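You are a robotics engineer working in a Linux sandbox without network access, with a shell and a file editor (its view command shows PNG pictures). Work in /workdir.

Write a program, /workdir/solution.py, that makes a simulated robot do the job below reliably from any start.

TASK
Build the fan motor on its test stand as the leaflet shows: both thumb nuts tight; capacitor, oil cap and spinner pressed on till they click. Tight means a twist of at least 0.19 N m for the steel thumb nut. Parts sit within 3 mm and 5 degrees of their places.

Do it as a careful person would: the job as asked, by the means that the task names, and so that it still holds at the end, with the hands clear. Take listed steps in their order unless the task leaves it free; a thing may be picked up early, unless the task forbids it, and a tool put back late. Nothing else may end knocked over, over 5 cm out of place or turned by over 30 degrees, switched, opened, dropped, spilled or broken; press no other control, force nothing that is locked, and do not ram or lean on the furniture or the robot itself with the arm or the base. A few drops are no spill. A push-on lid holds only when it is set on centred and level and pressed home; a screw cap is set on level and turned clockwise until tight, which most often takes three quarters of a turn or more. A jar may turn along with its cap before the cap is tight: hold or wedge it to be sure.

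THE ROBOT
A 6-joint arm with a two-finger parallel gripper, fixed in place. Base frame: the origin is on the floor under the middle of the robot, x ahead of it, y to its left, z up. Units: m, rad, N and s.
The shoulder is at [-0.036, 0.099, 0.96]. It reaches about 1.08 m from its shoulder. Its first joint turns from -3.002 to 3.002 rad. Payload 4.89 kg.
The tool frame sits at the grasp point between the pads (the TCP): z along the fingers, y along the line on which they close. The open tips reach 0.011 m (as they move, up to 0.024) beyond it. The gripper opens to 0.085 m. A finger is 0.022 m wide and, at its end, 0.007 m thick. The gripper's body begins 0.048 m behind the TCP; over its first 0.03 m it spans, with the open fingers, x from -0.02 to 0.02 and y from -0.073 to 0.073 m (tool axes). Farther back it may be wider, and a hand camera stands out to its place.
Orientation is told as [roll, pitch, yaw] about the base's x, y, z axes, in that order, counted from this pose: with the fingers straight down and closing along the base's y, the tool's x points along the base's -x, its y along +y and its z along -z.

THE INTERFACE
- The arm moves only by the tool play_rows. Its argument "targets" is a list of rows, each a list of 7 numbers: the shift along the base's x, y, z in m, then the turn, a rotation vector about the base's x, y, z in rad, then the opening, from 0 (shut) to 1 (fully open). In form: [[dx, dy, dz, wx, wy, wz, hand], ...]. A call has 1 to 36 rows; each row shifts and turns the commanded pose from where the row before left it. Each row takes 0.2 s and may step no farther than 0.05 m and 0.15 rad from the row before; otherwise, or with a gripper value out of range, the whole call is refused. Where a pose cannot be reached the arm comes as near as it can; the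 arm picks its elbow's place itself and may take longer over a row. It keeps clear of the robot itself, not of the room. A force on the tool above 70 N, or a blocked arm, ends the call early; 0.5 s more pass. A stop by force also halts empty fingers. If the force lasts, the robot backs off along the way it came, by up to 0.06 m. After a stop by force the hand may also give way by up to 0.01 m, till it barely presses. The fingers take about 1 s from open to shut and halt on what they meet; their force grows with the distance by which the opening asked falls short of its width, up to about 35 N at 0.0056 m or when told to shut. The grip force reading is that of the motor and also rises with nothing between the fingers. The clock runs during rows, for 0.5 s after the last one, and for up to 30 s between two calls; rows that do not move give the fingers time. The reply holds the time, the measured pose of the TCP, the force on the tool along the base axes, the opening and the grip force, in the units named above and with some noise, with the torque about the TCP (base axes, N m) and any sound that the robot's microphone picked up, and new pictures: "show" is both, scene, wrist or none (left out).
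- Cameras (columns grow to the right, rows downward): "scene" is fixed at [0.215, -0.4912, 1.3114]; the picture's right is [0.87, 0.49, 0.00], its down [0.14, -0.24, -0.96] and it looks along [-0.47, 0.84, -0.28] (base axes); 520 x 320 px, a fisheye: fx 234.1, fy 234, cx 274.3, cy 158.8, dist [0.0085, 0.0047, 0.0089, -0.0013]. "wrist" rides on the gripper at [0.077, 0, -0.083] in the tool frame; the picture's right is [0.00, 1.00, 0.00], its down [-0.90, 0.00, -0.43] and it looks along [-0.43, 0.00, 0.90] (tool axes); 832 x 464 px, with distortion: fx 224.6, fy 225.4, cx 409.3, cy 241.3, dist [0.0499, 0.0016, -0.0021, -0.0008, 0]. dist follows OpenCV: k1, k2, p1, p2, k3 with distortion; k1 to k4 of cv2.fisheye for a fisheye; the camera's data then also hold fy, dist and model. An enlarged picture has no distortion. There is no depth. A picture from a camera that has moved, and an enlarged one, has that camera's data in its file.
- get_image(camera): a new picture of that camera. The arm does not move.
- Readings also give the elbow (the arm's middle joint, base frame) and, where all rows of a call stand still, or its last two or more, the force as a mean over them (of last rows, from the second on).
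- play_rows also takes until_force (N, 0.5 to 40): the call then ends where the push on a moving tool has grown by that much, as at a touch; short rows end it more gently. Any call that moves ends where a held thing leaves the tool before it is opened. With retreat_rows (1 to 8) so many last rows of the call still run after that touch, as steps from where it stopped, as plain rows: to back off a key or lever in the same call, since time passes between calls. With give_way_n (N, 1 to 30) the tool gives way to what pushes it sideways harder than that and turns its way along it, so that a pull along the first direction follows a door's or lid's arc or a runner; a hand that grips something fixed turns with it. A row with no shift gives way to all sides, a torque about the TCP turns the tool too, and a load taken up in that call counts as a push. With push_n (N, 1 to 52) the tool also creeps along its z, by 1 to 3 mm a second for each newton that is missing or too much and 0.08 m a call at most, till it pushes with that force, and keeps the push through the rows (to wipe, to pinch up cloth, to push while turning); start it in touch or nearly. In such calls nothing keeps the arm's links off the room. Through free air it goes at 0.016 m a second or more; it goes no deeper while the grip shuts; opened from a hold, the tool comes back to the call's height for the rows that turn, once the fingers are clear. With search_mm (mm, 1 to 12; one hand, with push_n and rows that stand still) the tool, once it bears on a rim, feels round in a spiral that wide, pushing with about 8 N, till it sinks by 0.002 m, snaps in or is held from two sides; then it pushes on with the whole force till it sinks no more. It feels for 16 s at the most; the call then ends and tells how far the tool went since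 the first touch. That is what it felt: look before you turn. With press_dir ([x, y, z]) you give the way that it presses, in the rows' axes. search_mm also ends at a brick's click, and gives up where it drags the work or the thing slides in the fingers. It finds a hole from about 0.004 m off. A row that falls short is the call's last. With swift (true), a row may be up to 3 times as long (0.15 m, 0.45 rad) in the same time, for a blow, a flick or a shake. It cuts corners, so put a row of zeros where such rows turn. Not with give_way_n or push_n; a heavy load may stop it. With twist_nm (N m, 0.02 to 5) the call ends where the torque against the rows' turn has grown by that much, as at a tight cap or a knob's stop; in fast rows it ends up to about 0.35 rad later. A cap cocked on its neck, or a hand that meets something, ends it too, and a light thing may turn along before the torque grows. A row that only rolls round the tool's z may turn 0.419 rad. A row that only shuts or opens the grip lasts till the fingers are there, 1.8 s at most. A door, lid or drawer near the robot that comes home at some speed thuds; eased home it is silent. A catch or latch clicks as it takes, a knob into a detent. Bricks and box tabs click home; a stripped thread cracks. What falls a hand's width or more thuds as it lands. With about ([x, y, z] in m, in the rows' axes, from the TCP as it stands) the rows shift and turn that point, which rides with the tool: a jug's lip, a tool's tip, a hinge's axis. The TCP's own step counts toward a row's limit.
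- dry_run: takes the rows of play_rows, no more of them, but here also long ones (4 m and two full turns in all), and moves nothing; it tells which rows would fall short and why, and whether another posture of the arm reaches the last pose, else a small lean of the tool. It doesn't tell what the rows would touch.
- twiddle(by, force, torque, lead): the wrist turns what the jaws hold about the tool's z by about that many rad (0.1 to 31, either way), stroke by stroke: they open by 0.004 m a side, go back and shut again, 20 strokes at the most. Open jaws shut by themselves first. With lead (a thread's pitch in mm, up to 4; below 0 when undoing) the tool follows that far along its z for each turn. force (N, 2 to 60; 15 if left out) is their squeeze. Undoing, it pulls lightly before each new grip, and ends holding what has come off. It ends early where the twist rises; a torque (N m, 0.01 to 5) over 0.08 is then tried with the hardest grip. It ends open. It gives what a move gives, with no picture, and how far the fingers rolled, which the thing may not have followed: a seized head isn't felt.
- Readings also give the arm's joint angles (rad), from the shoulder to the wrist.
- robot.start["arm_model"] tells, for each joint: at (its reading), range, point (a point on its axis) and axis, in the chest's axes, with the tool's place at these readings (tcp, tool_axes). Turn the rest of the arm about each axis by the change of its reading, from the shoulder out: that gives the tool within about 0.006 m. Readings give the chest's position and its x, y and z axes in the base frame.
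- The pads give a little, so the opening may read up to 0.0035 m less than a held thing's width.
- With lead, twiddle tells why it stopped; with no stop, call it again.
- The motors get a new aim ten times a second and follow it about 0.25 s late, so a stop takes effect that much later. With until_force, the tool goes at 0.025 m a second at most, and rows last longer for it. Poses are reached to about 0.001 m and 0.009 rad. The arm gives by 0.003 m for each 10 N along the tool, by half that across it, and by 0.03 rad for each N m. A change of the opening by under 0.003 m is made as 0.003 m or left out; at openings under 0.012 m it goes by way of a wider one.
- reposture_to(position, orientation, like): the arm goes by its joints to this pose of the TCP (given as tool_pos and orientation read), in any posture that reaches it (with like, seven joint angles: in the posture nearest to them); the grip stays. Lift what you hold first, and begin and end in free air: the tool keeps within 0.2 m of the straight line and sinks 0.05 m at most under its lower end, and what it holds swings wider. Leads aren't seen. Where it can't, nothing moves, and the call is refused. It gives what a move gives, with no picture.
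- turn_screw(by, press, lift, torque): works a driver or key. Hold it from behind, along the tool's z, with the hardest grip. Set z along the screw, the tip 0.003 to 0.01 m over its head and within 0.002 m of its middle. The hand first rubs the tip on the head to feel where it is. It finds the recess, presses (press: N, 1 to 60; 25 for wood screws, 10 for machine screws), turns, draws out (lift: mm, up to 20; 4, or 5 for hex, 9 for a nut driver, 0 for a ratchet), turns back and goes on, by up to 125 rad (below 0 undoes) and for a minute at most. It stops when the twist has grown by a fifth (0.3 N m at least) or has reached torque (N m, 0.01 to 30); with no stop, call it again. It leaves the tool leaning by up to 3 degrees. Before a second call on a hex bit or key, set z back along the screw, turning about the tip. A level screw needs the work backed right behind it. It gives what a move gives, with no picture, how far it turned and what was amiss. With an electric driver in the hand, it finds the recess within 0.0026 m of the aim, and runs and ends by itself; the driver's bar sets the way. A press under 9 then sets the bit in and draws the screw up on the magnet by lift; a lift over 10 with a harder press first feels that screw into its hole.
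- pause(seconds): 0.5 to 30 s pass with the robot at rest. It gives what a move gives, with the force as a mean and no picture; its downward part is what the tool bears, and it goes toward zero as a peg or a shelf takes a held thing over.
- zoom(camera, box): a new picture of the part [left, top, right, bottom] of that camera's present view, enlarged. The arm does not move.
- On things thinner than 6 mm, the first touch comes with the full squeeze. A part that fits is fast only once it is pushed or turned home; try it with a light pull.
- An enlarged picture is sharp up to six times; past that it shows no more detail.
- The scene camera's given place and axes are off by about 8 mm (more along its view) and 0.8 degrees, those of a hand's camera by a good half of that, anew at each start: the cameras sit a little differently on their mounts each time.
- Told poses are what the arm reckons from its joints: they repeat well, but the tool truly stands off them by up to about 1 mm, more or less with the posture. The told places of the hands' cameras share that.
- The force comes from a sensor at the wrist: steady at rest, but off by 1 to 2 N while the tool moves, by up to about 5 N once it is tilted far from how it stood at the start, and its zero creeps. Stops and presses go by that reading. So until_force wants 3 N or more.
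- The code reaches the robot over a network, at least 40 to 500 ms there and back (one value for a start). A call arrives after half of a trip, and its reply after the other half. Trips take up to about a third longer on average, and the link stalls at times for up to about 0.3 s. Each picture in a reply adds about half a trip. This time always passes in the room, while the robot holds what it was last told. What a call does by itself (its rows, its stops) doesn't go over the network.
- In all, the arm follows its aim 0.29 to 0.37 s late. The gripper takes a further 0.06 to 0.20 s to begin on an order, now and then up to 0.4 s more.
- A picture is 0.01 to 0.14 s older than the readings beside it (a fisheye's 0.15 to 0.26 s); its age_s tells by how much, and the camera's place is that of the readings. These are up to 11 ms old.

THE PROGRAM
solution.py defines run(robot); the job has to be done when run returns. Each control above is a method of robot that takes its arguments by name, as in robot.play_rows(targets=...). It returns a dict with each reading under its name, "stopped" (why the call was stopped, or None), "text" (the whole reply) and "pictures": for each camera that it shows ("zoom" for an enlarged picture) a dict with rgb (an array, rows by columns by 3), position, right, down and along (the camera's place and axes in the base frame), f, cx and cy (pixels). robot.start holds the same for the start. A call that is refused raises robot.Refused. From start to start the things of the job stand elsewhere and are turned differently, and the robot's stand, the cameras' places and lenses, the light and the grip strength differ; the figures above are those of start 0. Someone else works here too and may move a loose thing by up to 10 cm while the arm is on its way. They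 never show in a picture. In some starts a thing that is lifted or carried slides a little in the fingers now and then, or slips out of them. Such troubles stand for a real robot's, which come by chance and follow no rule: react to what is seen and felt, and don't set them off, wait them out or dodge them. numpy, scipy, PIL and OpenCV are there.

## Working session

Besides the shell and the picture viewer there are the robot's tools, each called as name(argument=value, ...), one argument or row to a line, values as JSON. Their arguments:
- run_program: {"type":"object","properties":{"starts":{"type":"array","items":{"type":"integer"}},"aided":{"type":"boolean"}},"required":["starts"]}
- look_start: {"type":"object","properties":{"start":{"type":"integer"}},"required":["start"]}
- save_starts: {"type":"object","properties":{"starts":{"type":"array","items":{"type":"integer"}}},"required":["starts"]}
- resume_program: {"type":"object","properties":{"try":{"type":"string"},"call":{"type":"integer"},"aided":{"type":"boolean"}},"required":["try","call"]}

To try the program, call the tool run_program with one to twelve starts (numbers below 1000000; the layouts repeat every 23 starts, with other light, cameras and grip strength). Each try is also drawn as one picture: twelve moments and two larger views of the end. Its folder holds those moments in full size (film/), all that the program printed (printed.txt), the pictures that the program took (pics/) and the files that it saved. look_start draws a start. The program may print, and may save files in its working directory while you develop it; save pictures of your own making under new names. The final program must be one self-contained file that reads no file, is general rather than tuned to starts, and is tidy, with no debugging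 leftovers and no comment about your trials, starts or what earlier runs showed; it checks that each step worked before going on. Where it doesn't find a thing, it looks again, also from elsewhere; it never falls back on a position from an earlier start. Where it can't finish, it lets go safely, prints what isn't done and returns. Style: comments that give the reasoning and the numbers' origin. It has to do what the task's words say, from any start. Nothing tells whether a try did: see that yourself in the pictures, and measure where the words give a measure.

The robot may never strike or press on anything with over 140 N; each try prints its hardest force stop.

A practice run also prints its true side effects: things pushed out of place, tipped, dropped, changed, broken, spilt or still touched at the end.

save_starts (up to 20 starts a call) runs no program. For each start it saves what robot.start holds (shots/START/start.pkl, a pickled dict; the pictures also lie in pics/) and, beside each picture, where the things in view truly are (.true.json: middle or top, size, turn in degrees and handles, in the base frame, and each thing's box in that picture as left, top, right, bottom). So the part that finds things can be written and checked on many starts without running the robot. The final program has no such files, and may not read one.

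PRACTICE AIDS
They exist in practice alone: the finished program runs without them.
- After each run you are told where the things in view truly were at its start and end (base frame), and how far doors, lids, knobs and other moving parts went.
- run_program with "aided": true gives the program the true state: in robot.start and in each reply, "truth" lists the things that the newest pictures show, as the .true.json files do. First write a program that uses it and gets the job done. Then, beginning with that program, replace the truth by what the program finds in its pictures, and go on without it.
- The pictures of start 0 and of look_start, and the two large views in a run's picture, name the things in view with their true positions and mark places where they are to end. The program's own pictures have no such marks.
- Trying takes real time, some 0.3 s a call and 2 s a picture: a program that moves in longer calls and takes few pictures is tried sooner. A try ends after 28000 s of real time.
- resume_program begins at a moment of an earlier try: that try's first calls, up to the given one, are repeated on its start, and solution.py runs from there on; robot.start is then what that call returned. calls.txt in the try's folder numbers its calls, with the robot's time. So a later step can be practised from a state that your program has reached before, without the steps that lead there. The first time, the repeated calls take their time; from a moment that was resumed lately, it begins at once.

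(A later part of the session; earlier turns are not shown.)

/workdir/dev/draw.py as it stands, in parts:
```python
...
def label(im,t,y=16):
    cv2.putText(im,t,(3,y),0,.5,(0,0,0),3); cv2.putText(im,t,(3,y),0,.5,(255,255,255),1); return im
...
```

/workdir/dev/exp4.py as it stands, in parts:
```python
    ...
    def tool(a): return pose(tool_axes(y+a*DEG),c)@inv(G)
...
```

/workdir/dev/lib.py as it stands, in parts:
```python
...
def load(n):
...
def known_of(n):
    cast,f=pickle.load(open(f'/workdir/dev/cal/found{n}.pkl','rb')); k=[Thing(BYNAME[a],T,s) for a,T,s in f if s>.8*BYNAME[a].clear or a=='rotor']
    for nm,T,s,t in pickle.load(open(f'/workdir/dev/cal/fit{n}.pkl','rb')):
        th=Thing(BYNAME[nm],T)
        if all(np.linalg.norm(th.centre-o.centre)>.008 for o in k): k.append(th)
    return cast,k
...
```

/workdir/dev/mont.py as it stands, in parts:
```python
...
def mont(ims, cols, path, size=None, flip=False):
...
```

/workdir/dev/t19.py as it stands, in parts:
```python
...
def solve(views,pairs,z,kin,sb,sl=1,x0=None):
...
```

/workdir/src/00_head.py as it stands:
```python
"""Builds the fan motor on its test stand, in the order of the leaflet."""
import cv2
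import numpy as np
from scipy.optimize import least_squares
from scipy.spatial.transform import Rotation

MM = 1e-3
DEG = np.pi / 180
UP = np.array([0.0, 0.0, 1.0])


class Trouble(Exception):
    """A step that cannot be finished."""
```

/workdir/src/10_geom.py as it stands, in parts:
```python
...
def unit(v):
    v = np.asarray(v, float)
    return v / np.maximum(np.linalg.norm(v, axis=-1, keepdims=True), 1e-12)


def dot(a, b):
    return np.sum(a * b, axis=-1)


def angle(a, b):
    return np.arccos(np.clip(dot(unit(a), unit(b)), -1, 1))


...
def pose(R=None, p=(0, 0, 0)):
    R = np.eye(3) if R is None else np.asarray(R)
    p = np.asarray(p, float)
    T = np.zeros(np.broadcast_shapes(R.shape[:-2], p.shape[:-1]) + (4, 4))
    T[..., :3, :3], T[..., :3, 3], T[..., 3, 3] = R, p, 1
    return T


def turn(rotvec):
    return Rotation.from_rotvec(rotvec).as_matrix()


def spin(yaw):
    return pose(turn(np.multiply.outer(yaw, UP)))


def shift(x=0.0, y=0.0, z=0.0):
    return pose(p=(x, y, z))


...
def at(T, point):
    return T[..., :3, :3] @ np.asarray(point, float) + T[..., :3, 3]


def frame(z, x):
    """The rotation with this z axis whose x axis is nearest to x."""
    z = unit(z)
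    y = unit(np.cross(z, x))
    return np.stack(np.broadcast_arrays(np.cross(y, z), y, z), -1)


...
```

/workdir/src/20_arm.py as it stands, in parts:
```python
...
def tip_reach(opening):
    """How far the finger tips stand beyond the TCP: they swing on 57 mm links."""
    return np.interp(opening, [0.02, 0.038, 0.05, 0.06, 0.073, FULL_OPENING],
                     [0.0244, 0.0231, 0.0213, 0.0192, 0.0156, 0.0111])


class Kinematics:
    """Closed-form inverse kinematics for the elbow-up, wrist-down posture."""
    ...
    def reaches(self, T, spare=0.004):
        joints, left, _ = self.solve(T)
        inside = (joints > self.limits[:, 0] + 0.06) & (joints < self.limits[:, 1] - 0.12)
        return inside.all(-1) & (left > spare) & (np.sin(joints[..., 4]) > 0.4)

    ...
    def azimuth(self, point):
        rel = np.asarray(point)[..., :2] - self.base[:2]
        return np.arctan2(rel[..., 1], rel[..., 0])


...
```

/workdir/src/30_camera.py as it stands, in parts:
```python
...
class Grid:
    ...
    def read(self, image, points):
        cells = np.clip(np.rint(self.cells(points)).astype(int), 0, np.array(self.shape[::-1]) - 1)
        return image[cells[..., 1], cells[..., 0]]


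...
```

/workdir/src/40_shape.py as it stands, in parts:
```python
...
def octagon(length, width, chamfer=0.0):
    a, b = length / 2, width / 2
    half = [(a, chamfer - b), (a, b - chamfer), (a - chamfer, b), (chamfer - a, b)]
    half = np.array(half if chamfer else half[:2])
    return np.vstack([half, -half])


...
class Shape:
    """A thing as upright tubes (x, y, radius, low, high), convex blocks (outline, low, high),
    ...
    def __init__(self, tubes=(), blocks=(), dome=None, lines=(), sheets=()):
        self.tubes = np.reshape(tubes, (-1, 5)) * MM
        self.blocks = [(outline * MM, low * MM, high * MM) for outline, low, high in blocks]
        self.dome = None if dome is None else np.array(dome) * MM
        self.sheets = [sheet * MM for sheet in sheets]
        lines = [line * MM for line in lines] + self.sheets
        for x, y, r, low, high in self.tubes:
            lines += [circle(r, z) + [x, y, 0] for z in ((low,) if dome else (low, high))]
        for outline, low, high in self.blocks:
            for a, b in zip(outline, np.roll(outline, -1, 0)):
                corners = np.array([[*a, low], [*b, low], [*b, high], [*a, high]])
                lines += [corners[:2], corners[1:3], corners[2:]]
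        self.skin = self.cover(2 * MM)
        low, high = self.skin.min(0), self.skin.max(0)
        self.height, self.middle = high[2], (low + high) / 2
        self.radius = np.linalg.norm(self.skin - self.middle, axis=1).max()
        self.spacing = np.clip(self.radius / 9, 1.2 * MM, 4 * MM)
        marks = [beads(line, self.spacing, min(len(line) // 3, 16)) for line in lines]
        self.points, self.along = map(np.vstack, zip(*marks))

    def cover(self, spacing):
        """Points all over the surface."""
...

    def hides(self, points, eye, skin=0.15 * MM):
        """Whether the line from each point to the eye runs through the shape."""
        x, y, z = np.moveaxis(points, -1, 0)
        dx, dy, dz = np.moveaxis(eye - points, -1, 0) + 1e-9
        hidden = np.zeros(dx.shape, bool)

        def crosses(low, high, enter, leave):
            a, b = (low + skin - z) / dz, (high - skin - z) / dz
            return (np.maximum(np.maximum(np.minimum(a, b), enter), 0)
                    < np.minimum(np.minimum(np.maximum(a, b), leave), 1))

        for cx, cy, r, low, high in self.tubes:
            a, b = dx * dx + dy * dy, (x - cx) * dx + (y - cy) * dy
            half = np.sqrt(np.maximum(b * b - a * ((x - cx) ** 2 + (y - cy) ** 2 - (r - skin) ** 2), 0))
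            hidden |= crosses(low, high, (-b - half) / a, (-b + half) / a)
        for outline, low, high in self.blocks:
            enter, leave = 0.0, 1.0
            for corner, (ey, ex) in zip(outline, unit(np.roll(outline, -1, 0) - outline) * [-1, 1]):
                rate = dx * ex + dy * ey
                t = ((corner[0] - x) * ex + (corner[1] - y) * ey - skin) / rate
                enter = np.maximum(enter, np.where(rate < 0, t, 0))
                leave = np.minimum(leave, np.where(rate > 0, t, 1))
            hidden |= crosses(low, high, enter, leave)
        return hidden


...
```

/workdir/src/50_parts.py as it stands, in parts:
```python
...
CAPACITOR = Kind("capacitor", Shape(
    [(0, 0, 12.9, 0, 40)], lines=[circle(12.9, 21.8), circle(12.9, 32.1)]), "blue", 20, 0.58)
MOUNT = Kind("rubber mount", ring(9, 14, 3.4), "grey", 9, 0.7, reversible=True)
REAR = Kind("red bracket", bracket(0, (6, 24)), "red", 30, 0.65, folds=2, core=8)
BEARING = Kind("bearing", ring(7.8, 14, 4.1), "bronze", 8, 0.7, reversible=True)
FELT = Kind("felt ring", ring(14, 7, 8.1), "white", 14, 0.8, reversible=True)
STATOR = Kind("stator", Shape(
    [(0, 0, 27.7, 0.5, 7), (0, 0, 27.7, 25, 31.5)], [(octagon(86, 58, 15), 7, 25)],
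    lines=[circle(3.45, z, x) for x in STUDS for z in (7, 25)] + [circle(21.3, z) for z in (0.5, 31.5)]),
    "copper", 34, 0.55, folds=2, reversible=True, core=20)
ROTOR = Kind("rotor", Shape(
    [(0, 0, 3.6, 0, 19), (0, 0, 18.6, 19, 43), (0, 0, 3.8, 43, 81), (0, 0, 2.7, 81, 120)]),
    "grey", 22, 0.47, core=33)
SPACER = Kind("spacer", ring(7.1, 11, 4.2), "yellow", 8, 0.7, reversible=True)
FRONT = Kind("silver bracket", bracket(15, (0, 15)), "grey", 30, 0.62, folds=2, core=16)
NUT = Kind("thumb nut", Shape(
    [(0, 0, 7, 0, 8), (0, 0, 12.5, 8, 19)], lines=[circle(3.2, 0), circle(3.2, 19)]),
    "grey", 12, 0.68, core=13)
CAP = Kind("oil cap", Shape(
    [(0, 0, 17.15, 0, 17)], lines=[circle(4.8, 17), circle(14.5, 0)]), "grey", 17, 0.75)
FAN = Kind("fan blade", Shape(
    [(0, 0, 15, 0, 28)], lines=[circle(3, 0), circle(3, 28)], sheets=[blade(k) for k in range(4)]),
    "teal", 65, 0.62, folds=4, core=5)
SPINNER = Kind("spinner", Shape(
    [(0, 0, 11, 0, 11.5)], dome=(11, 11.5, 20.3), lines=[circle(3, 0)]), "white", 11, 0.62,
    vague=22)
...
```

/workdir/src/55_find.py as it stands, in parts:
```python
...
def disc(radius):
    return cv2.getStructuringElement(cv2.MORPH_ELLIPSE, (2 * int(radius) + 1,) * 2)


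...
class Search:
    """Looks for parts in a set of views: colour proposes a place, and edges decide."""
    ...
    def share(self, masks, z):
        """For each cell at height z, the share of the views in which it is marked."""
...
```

View /workdir/pics/v.png

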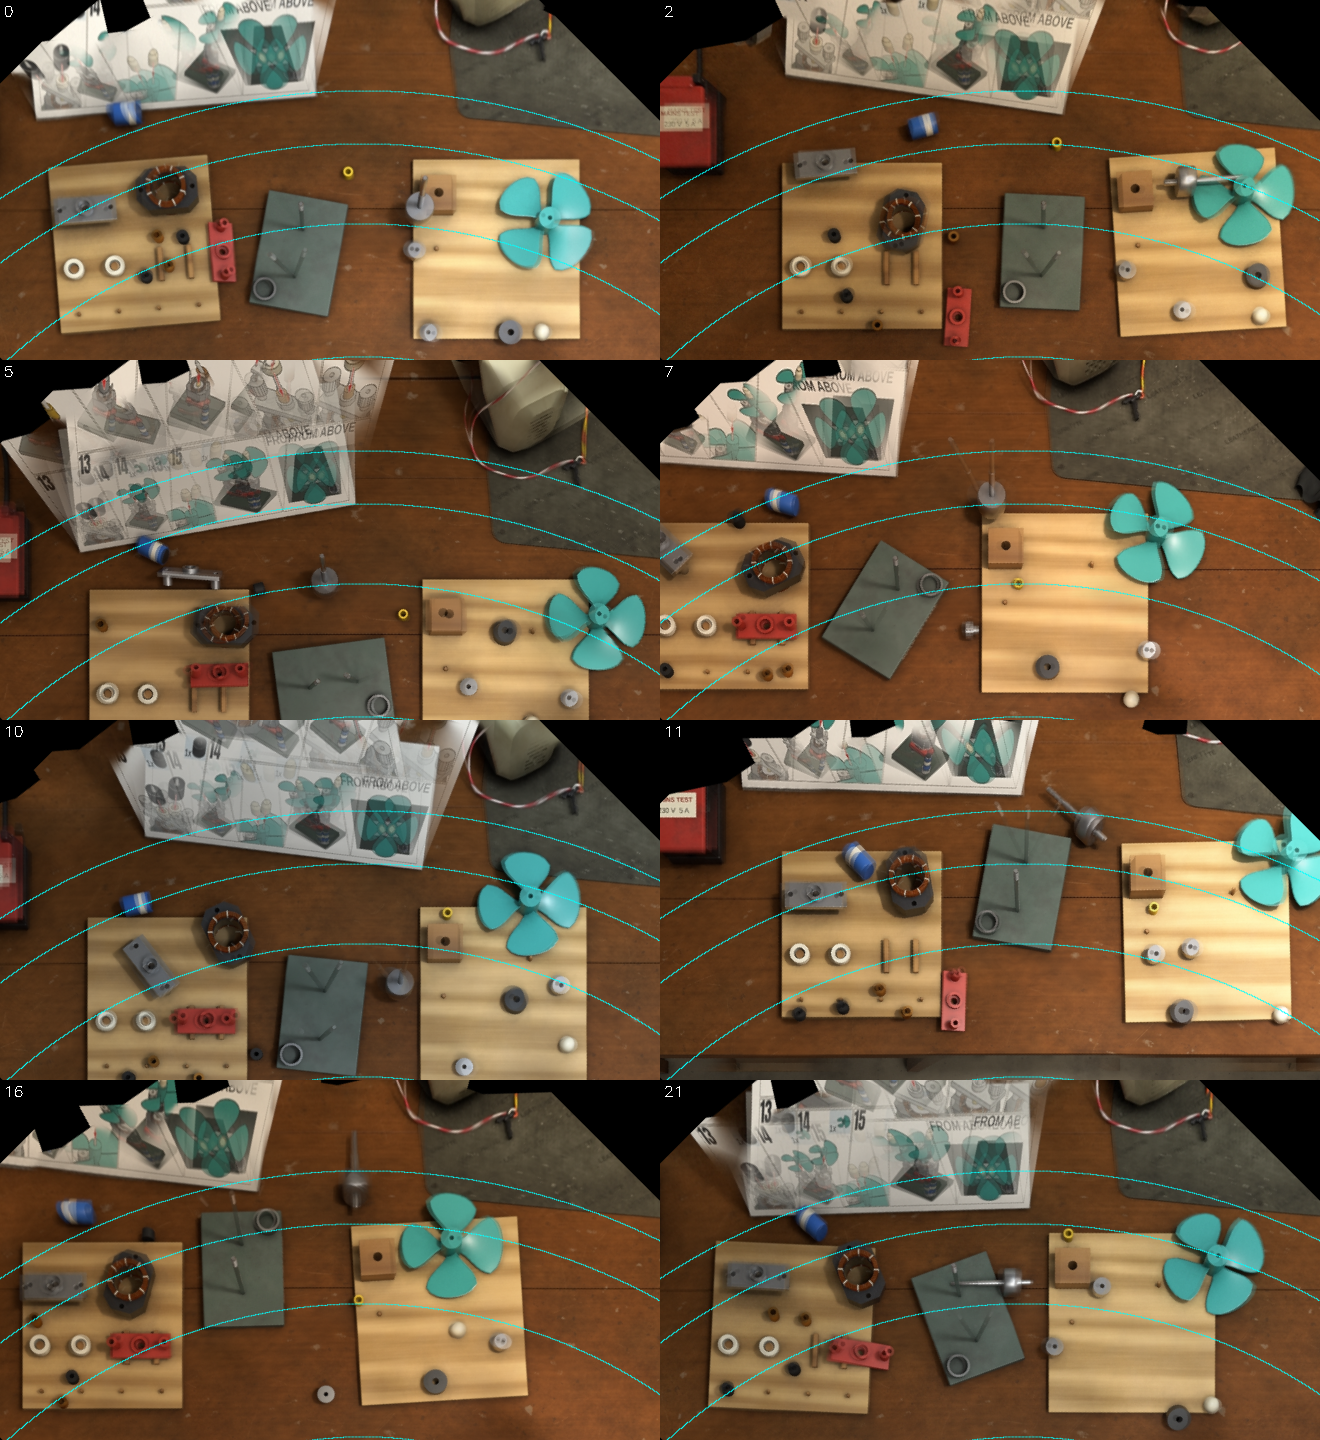

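```bash
cd /workdir && export OMP_NUM_THREADS=1 OPENBLAS_NUM_THREADS=1 && python - <<'EOF'
import re
s=open('src/00_head.py').read()
s=s.replace("import cv2\nimport numpy as np\nfrom scipy.optimize import least_squares\n","from collections import namedtuple\nfrom functools import cached_property, lru_cache\n\nimport cv2\nimport numpy as np\n")
open('src/00_head.py','w').write(s)
s=open('src/40_shape.py').read()
s=s.replace('''    def hides(self, points, eye, skin=0.15 * MM):''','''    def contains(self, points, grow):
        """Whether each point lies within the tubes and blocks, grown by so much."""
        z, inside = points[..., 2], np.zeros(points.shape[:-1], bool)
        for x, y, r, low, high in self.tubes:
            inside |= (np.hypot(points[..., 0] - x, points[..., 1] - y) < r + grow) & (
                z > low - grow) & (z < high + grow)
        for outline, low, high in self.blocks:
            normals = unit(np.roll(outline, -1, 0) - outline)[:, ::-1] * [1, -1]
            inside |= (points[..., :2] @ normals.T < dot(outline, normals) + grow).all(-1) & (
                z > low - grow) & (z < high + grow)
        return inside

    def hides(self, points, eye, skin=0.15 * MM):''')
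open('src/40_shape.py','w').write(s)
EOF
cat > src/60_room.py <<'EOF'
# --------------------------------------------------------- room for the hand

class Hand:
    """The hand in the tool frame, with its fingers anywhere between two openings (mm).

    Sizes of fingers and palm are those of the robot's description; links, camera and the
    housings behind them were measured in pictures of the hand.
    """

    def __init__(self, narrow, wide):
        def pair(depth, inner, outer, low, high):
            outline = octagon(depth, outer - inner)
            return [(outline + (0, side * (inner + outer) / 2), low, high) for side in (-1, 1)]

        front, back = tip_reach(np.array([narrow, wide]) * MM) / MM
        inner, outer = narrow / 2, wide / 2
        self.fingers = Shape(blocks=pair(22, inner, outer + 7.5, back - 9, front)
                             + pair(22, inner, outer + 14, back - 38, back - 9))
        self.body = Shape([(0, 0, 38, -200, -92)], pair(40, inner + 2, outer + 33, -48, back - 38) + [
            (octagon(40, 132 + wide / 4), -92, -48), (octagon(25, 28) + (-42.5, 0), -119, -83),
            (octagon(64, 28) + (68, 0), -115, -83)])
        corners = [[*corner, front * MM] for block in self.fingers.blocks[:2] for corner in block[0]]
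        # Lots of points, each with the step in Terrain.MARGINS that it starts at. The few
        # corners of the tips come first, since they rule out most poses.
        self.lots = [(np.array(corners), 0), (self.fingers.cover(4 * MM), 0), (self.body.cover(10 * MM), 2)]


hand_of = lru_cache(maxsize=None)(Hand)


class Terrain:
    """The height of everything on the bench, cell by cell. All counts as solid down to the
    bench, so from a pose that has room the way straight up is free as well."""

    MARGINS = np.array([1.5, 3, 4.5, 7.5, 10.5, 15]) * MM    # sideways
    HEADROOM = np.array([1.5, 1.5, 2, 2.5, 4, 6]) * MM       # and upward, with each of them
    JOINT = 0.058                                            # radius of the wrist's housings

    def __init__(self, kin, grid, ground, things):
        self.kin, self.grid, self.top = kin, grid, ground.copy()
        for thing in things:
            skin = thing.skin
            np.maximum.at(self.top.ravel(), self.index(skin), skin[:, 2])
        self.top = cv2.morphologyEx(self.top, cv2.MORPH_CLOSE, np.ones((3, 3)))
        self.limits = [(cv2.dilate(self.top, disc(round(margin / grid.cell))) + headroom).ravel()
                       for margin, headroom in zip(self.MARGINS, self.HEADROOM)]
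        span = 2 * int(self.JOINT / grid.cell) + 1
        self.joint_limit = cv2.dilate(self.top, np.ones((span, span))).ravel() + self.JOINT

    def index(self, points):
        rows, columns = self.grid.shape
        u, v = (np.clip((points[..., k] - self.grid.origin[k]) / self.grid.cell + 0.5, 0, size - 1)
                .astype(int) for k, size in enumerate((columns, rows)))
        return v * columns + u

    def lack(self, points, level):
        """How far points would have to rise to keep a margin."""
        return np.max(self.limits[level][self.index(points)] - points[..., 2], axis=-1)

    def room(self, poses, lots):
        """For each tool pose, how many of four growing margins hand and arm keep."""
        centre, wrist, beside, elbow = self.kin.solve(poses)[2]
        joints = np.stack([centre, wrist, (wrist + beside) / 2]
                          + [beside + k * (elbow - beside) for k in (0, 0.2, 0.4)], 1)
        room = 4 * (joints[..., 2] > self.joint_limit[self.index(joints)]).all(1)
        for points, first in lots:
            alive = np.flatnonzero(room)
            for chunk in np.array_split(alive, len(alive) * len(points) // 300000 + 1):
                placed = apply(poses[chunk], points)
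                cells = self.index(placed)
                kept = sum((placed[..., 2] > limit[cells]).all(1) for limit in self.limits[first:first + 4])
                room[chunk] = np.minimum(room[chunk], kept)
        return room

    def rate(self, poses, lots, rise):
        """The cost of tool poses, infinite where they collide or where the arm cannot also
        reach so far above them. One unit is a slight drawback, five a grave one."""
        flat = poses.reshape(-1, 4, 4)
        cost = np.full(len(flat), np.inf)
        lean = angle(flat[:, :3, 2], -UP)
        fit = np.flatnonzero(lean < 72 * DEG)
        raised = shift(z=rise) @ flat[fit]
        within = self.kin.reaches(flat[fit]) & self.kin.reaches(raised)
        fit, (joints, left, _) = fit[within], self.kin.solve(raised[within])
        cost[fit] = (np.array([np.inf, 4, 1.5, 0.5, 0])[self.room(flat[fit], lots)]
                     + 1.5 * (lean[fit] / (45 * DEG)) ** 2 + 0.2 * abs(joints[:, 5])
                     + 2 * np.maximum(1 - left / 0.025, 0))
        return cost.reshape(poses.shape[:-2])


# -------------------------------------------------------------------- grasps

GAP = 3.5    # mm between an open pad and the part


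class Grip:
    """A way to pinch a part, in mm: across its y between two heights, where it is so wide and
    flat for such a length; or, endwise, across its z on faces of that width.

    give: how far a soft part is squashed. cost: as in Terrain.rate.
    """

    def __init__(self, kind, width, low, high, length=0, give=0, endwise=False, cost=0):
        self.kind, self.length, self.endwise, self.cost = kind, length, endwise, cost
        self.face = 0.7 * np.array([width, width]) if endwise else np.array([length, high - low])
        self.frame = pose(turn([np.pi / 2 * endwise, 0, 0]), (low + high) / 2 * MM * UP)
        width = high - low if endwise else width
        self.span = (width - give, width + 2 * GAP)
        self.width, self.opening = width * MM, (width + 2 * GAP) * MM
        # The fingers press with their whole force when asked for 5.6 mm less than a hard part's width.
        self.shut = max(width - (give or 8), 0) * MM

    @property
    def hand(self):
        return hand_of(*self.span)

    @cached_property
    def grasps(self):
        """Tool poses in the part's frame and their costs, best first."""
        pitches = np.array([0, 6, 12, 18, 25, 32, 40, 48, 55, 62, 68, 75, 90, 105, 120, 135, 150, 165])
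        pitches = np.r_[pitches, -pitches[1:], 180] if self.kind.folds or not self.endwise else [0, 180]
        pitch, aside, depth = (v.ravel() for v in np.meshgrid(
            np.multiply(pitches, DEG), np.arange(-12, 13, 3.0), np.arange(-15, 22, 1.5)))
        axes = turn(np.outer(np.pi - pitch, [0, 1, 0]))
        tips = aside[:, None] * axes[..., 0] + depth[:, None] * axes[..., 2]
        # Where the face meets the pad, which is 22 wide and 37 long.
        face = np.mgrid[-0.5:0.5:9j, 0:1, -0.5:0.5:41j].reshape(3, -1).T * np.insert(self.face, 1, 0)
        x, _, z = np.moveaxis((face - tips[:, None]) @ axes, -1, 0)
        met = (abs(x) < 11) & (z < 0) & (z > -37)
        overlap = np.where(met, face[:, 2], -99).max(1) - np.where(met, face[:, 2], 99).min(1)
        off = abs(np.sum(x * met, 1)) / np.maximum(met.sum(1), 1)
        cost = (self.cost + 0.4 * (min(self.face[1], 13) - np.minimum(overlap, 13)) + 0.12 * off
                + 0.03 * (abs(aside) + abs(depth - self.face[1] / 2)) + 0.8 * abs(pitch) * (not self.endwise))
        good = (overlap >= 3.5) & (off < 7.5) & (z.max(1) > -self.face[1] - 6) & (z.min(1) < -3)
        grasps = self.frame @ pose(axes[good], tips[good] * MM) @ shift(z=-tip_reach(self.width))
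        cost = cost[good]
        if self.endwise or self.kind.folds and not self.length:
            # The hand may come round the other way, and on a round hub from any side.
            turns = [pose(turn([np.pi, 0, 0]), 2 * self.frame[:3, 3])] if self.endwise else spin(
                np.arange(15, 360 / self.kind.folds, 15) * DEG)
            grasps = np.vstack([grasps] + [T @ grasps for T in turns])
            cost = np.tile(cost, len(turns) + 1)
        hand, skin = hand_of(self.width / MM + 1, self.span[1]), self.kind.shape.cover(4 * MM)
        free = [not (hand.fingers.contains(p, 0.3 * MM) | hand.body.contains(p, 2 * MM)).any()
                for p in (apply(inv(G), skin) for G in grasps)]
        order = np.argsort(cost[free])
        return grasps[free][order], cost[free][order]


GRIPS = (
    Grip(CAPACITOR, 25.8, 0, 40), Grip(CAPACITOR, 25.8, 0, 40, endwise=True),
    Grip(MOUNT, 18, 0, 14, give=4.5), Grip(MOUNT, 18, 0, 14, give=4, endwise=True),
    Grip(REAR, 36, 0, 6, length=88), Grip(REAR, 24, 0, 12, endwise=True),
    Grip(BEARING, 15.6, 0, 14), Grip(BEARING, 15.6, 0, 14, endwise=True),
    Grip(FELT, 28, 0, 7, give=4.5), Grip(STATOR, 58, 7, 25, length=56),
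    Grip(ROTOR, 5.4, 81, 120), Grip(ROTOR, 7.6, 43, 81), Grip(ROTOR, 37.2, 19, 43),
    Grip(SPACER, 14.2, 0, 11), Grip(SPACER, 14.2, 0, 11, endwise=True),
    Grip(FRONT, 36, 15, 21, length=88), Grip(FRONT, 24, 15, 27, endwise=True),
    Grip(NUT, 25, 8, 19), Grip(NUT, 14, 0, 19, endwise=True),
    Grip(CAP, 34.3, 0, 17), Grip(FAN, 30, 0, 28), Grip(SPINNER, 22, 0, 11.5))

Move = namedtuple("Move", "cost grip start pick goal place")


def likenesses(kind, flips=False):
    """The moves that leave a part looking the same."""
    turns = spin(np.linspace(0, 2 * np.pi, kind.folds or 24, endpoint=False))
    if flips and kind.reversible:
        return np.vstack([turns, turns @ pose(turn([np.pi, 0, 0]), kind.shape.height * UP)])
    return turns


def way_out(tool):
    """The steepest way up that runs along the pads, so that open fingers leave a part untouched."""
    closing = tool[..., :3, 1]
    return unit(UP - closing * closing[..., 2:])


def best_move(terrain, thing, goals, rise, shunned=()):
    """The best way to take a thing to one of some (pose, cost) goals in one grasp, or None.

    The arm must reach so far above the goal, too. Picks like the shunned ones are avoided.
    """
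    def rate(poses, grip, rise):
        cost = terrain.rate(poses, grip.hand.lots, rise) + 6 * abs(poses[..., 2, 1])
        askew = np.isfinite(cost) & (abs(poses[..., 2, 1]) > 0.1)
        backed = pose(p=0.02 * way_out(poses[askew])) @ poses[askew]
        cost[askew] += np.where(terrain.room(backed, grip.hand.lots) > 0, 0, np.inf)
        return cost

    starts = thing.pose @ likenesses(thing.kind, flips=True)
    ends = np.vstack([goal @ likenesses(thing.kind) for goal, _ in goals])
    prices = np.repeat([price for _, price in goals], len(ends) // len(goals))
    best = None
    for grip in (grip for grip in GRIPS if grip.kind is thing.kind):
        for first in range(0, len(grip.grasps[0]), 40):
            grasps, cost = (v[first:first + 40] for v in grip.grasps)
            if best and cost[0] + prices.min() + 0.5 > best.cost:
                break
            picks = starts[:, None] @ grasps
            taking = rate(picks, grip, 0.035)
            for tried in shunned:
                taking += 3 * (np.linalg.norm(picks[..., :3, :3] - tried[:3, :3], axis=(2, 3)) < 0.6)
            usable = np.isfinite(taking).any(0)
            if not usable.any():
                continue
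            grasps, cost, taking = grasps[usable], cost[usable], taking[:, usable]
            giving = rate(ends[:, None] @ grasps, grip, rise) + prices[:, None]
            total = cost + taking.min(0) + giving.min(0)
            k = total.argmin()
            if total[k] < (best.cost if best else np.inf):
                start, goal = starts[taking[:, k].argmin()], ends[giving[:, k].argmin()]
                best = Move(total[k], grip, start, start @ grasps[k], goal, goal @ grasps[k])
    return best


EOF
cat > dev/t25.py <<'EOF'
from draw import *
for g in GRIPS:
    t=time.time(); G,c=g.grasps; print(g.kind.name,g.width,len(G),'%.1fs'%(time.time()-t),c[[0,min(39,len(c)-1),-1]],[len(p) for p,_ in g.hand.lots], (G[0]@shift(z=tip_reach(g.width)))[:3,3]/MM)
zs=[]
for n in range(23):
    st=pickle.load(open(f'shots/{n}/start.pkl','rb')); kin=Kinematics(st); c=pickle.load(open(f'dev/cal/{n}.pkl','rb')); k=known_of(n)[1]
    zs.append((c[1]-kin.base[2], np.linalg.norm((k[0].pose[:3,3]-kin.base)[:2]), (kin.azimuth(k[0].pose[:3,3])-kin.azimuth(st['tool_pos']))/DEG, st['tool_pos'][2]))
print(np.array(zs).T.round(3))
EOF
python dev/t25.py
```

```text
capacitor 0.0258 5052 3.7s [0.015  0.3799 8.1948] [8, 872, 1516] [0.  0.  0.5]
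capacitor 0.04 648 0.4s [0.0009 0.2691 4.9227] [8, 872, 1518] [ 0. -9. 20.]
rubber mount 0.018000000000000002 3242 2.1s [0.015  0.3563 7.3733] [8, 922, 1524] [ 0.   0.  -0.5]
rubber mount 0.014 448 0.3s [0.036  0.396  4.4505] [8, 922, 1524] [0.  7.5 7. ]
red bracket 0.036000000000000004 5059 4.9s [0.     0.3724 4.3779] [8, 872, 1516] [0. 0. 0.]
red bracket 0.012 6580 10.4s [0.018  0.0307 5.3295] [8, 872, 1500] [0. 9. 6.]
bearing 0.0156 3242 2.0s [0.015  0.3563 7.3733] [8, 872, 1502] [ 0.   0.  -0.5]
bearing 0.014 448 0.2s [0.0162 0.4212 4.1523] [8, 872, 1502] [ 0. -6.  7.]
felt ring 0.028 1714 1.3s [0.03   0.3791 4.6545] [8, 922, 1538] [ 0.  0. -1.]
stator 0.058 6918 7.8s [0.0069 0.2718 7.6577] [8, 872, 1502] [0. 0. 7.]
rotor 0.0054 3516 3.8s [0.045  0.4885 5.889 ] [8, 872, 1498] [ 0.   0.  82.5]
rotor 0.0076 2707 3.6s [0.21   0.6548 5.9369] [8, 872, 1498] [ 0.  0. 50.]
rotor 0.037200000000000004 3578 3.3s [0.3491 0.6702 7.5183] [8, 872, 1518] [-5.0714  0.     20.1243]
spacer 0.014199999999999999 2725 1.8s [0.015  0.3688 6.4833] [8, 872, 1502] [ 0.   0.  -0.5]
spacer 0.011 392 0.3s [0.0309 0.3909 3.3629] [8, 872, 1500] [0.  6.  5.5]
silver bracket 0.036000000000000004 5059 5.1s [0.     0.3724 4.3779] [8, 872, 1516] [ 0.  0. 15.]
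silver bracket 0.012 6580 10.2s [0.018  0.0307 5.3295] [8, 872, 1500] [ 0.  9. 21.]
thumb nut 0.025 2725 1.9s [0.015  0.3688 6.4833] [8, 872, 1502] [0.  0.  7.5]
thumb nut 0.019 392 0.3s [0.033  0.393  3.3345] [8, 872, 1502] [0.  6.  9.5]
oil cap 0.0343 3656 2.9s [0.015  0.3113 7.5092] [8, 872, 1516] [ 0.   0.  -0.5]
fan blade 0.03 2173 24.7s [0.8488 1.3212 7.6494] [8, 872, 1516] [ 1.4266  2.4709 14.9271]
spinner 0.022 2808 2.0s [0.0075 0.3613 6.6208] [8, 872, 1502] [ 0.    0.   -0.25]
[[ -0.199  -0.199  -0.199  -0.199  -0.2    -0.199  -0.199  -0.199  -0.199  -0.2    -0.2    -0.2    -0.2    -0.2    -0.199  -0.199  -0.199  -0.199  -0.2    -0.199
   -0.2    -0.199  -0.199]
 [  0.762   0.786   0.758   0.75    0.809   0.65    0.74    0.788   0.783   0.77    0.696   0.884   0.689   0.737   0.772   0.785   0.87    0.737   0.803   0.849
    0.754   0.782   0.745]
 [ -7.003 -40.979 -43.865  -2.302  -5.296  25.692 -12.976 -27.87    8.002  15.749 -34.143  34.398 -17.756 -46.715 -39.227 -13.786 -44.484 -40.613   4.103   2.262
   -8.972  -7.007 -21.676]
 [  1.119   1.144   1.133   1.044   1.115   1.146   1.053   1.132   1.086   1.121   1.092   1.12    1.081   1.047   1.046   1.068   1.103   1.053   1.075   1.129
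    1.112   1.14    1.144]]
```

```bash
cd /workdir && export OMP_NUM_THREADS=1 OPENBLAS_NUM_THREADS=1 && python - <<'EOF'
s=open('src/60_room.py').read()
s=s.replace('''        hand, skin = hand_of(self.width / MM + 1, self.span[1]), self.kind.shape.cover(4 * MM)
        free = [not (hand.fingers.contains(p, 0.3 * MM) | hand.body.contains(p, 2 * MM)).any()
                for p in (apply(inv(G), skin) for G in grasps)]
        order = np.argsort(cost[free])
        return grasps[free][order], cost[free][order]
''','''        order = np.argsort(cost)
        return grasps[order], cost[order]

    def fits(self, grasps):
        """Whether the hand meets the part with the pads' faces only."""
        hand = hand_of(self.width / MM + 1, self.span[1])
        skin = apply(inv(grasps), self.kind.shape.sparse)
        return ~(hand.fingers.contains(skin, 0.3 * MM) | hand.body.contains(skin, 2 * MM)).any(-1)
''')
s=s.replace('''            usable = np.isfinite(taking).any(0)
''','''            usable = np.isfinite(taking).any(0)
            usable[usable] = grip.fits(grasps[usable])
''')
open('src/60_room.py','w').write(s)
s=open('src/40_shape.py').read()
s=s.replace("        self.skin = self.cover(2 * MM)\n","        self.skin, self.sparse = self.cover(2 * MM), self.cover(4 * MM)\n")
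open('src/40_shape.py','w').write(s)
EOF
cat > dev/t26.py <<'EOF'
from draw import *
ims=[]
for n in [int(a) for a in sys.argv[1:]]:
    d=load(n); vs=d['survey']; cast,k=known_of(n); S=Search(vs,d['z'],cast,k)
    st=pickle.load(open(f'shots/{n}/start.pkl','rb')); kin=Kinematics(st)
    back=S.share([S.backdrop[v]&~S.paint[v]['ground'] for v in vs],d['z'])
    wood=S.share([S.paint[v]['wood'] for v in vs],d['z'])
    br=S.share([S.backdrop[v]&np.uint8(v.rgb.min(2)>90) for v in vs],d['z'])
    im=np.uint8(255*np.dstack([back,wood,br]))
    c=S.grid.cells(k[0].pose[:3,3]); M=cv2.getRotationMatrix2D(tuple(c),-45,1); M[:,2]+=np.array([320,160])-c
    ims.append(label(cv2.warpAffine(im,M,(640,360))[::-1].copy(),str(n)))
mont(ims,2,'pics/v.png')
EOF
python dev/t26.py 0 2 5 7 10 11 16 21
```

```text
(no output)
```

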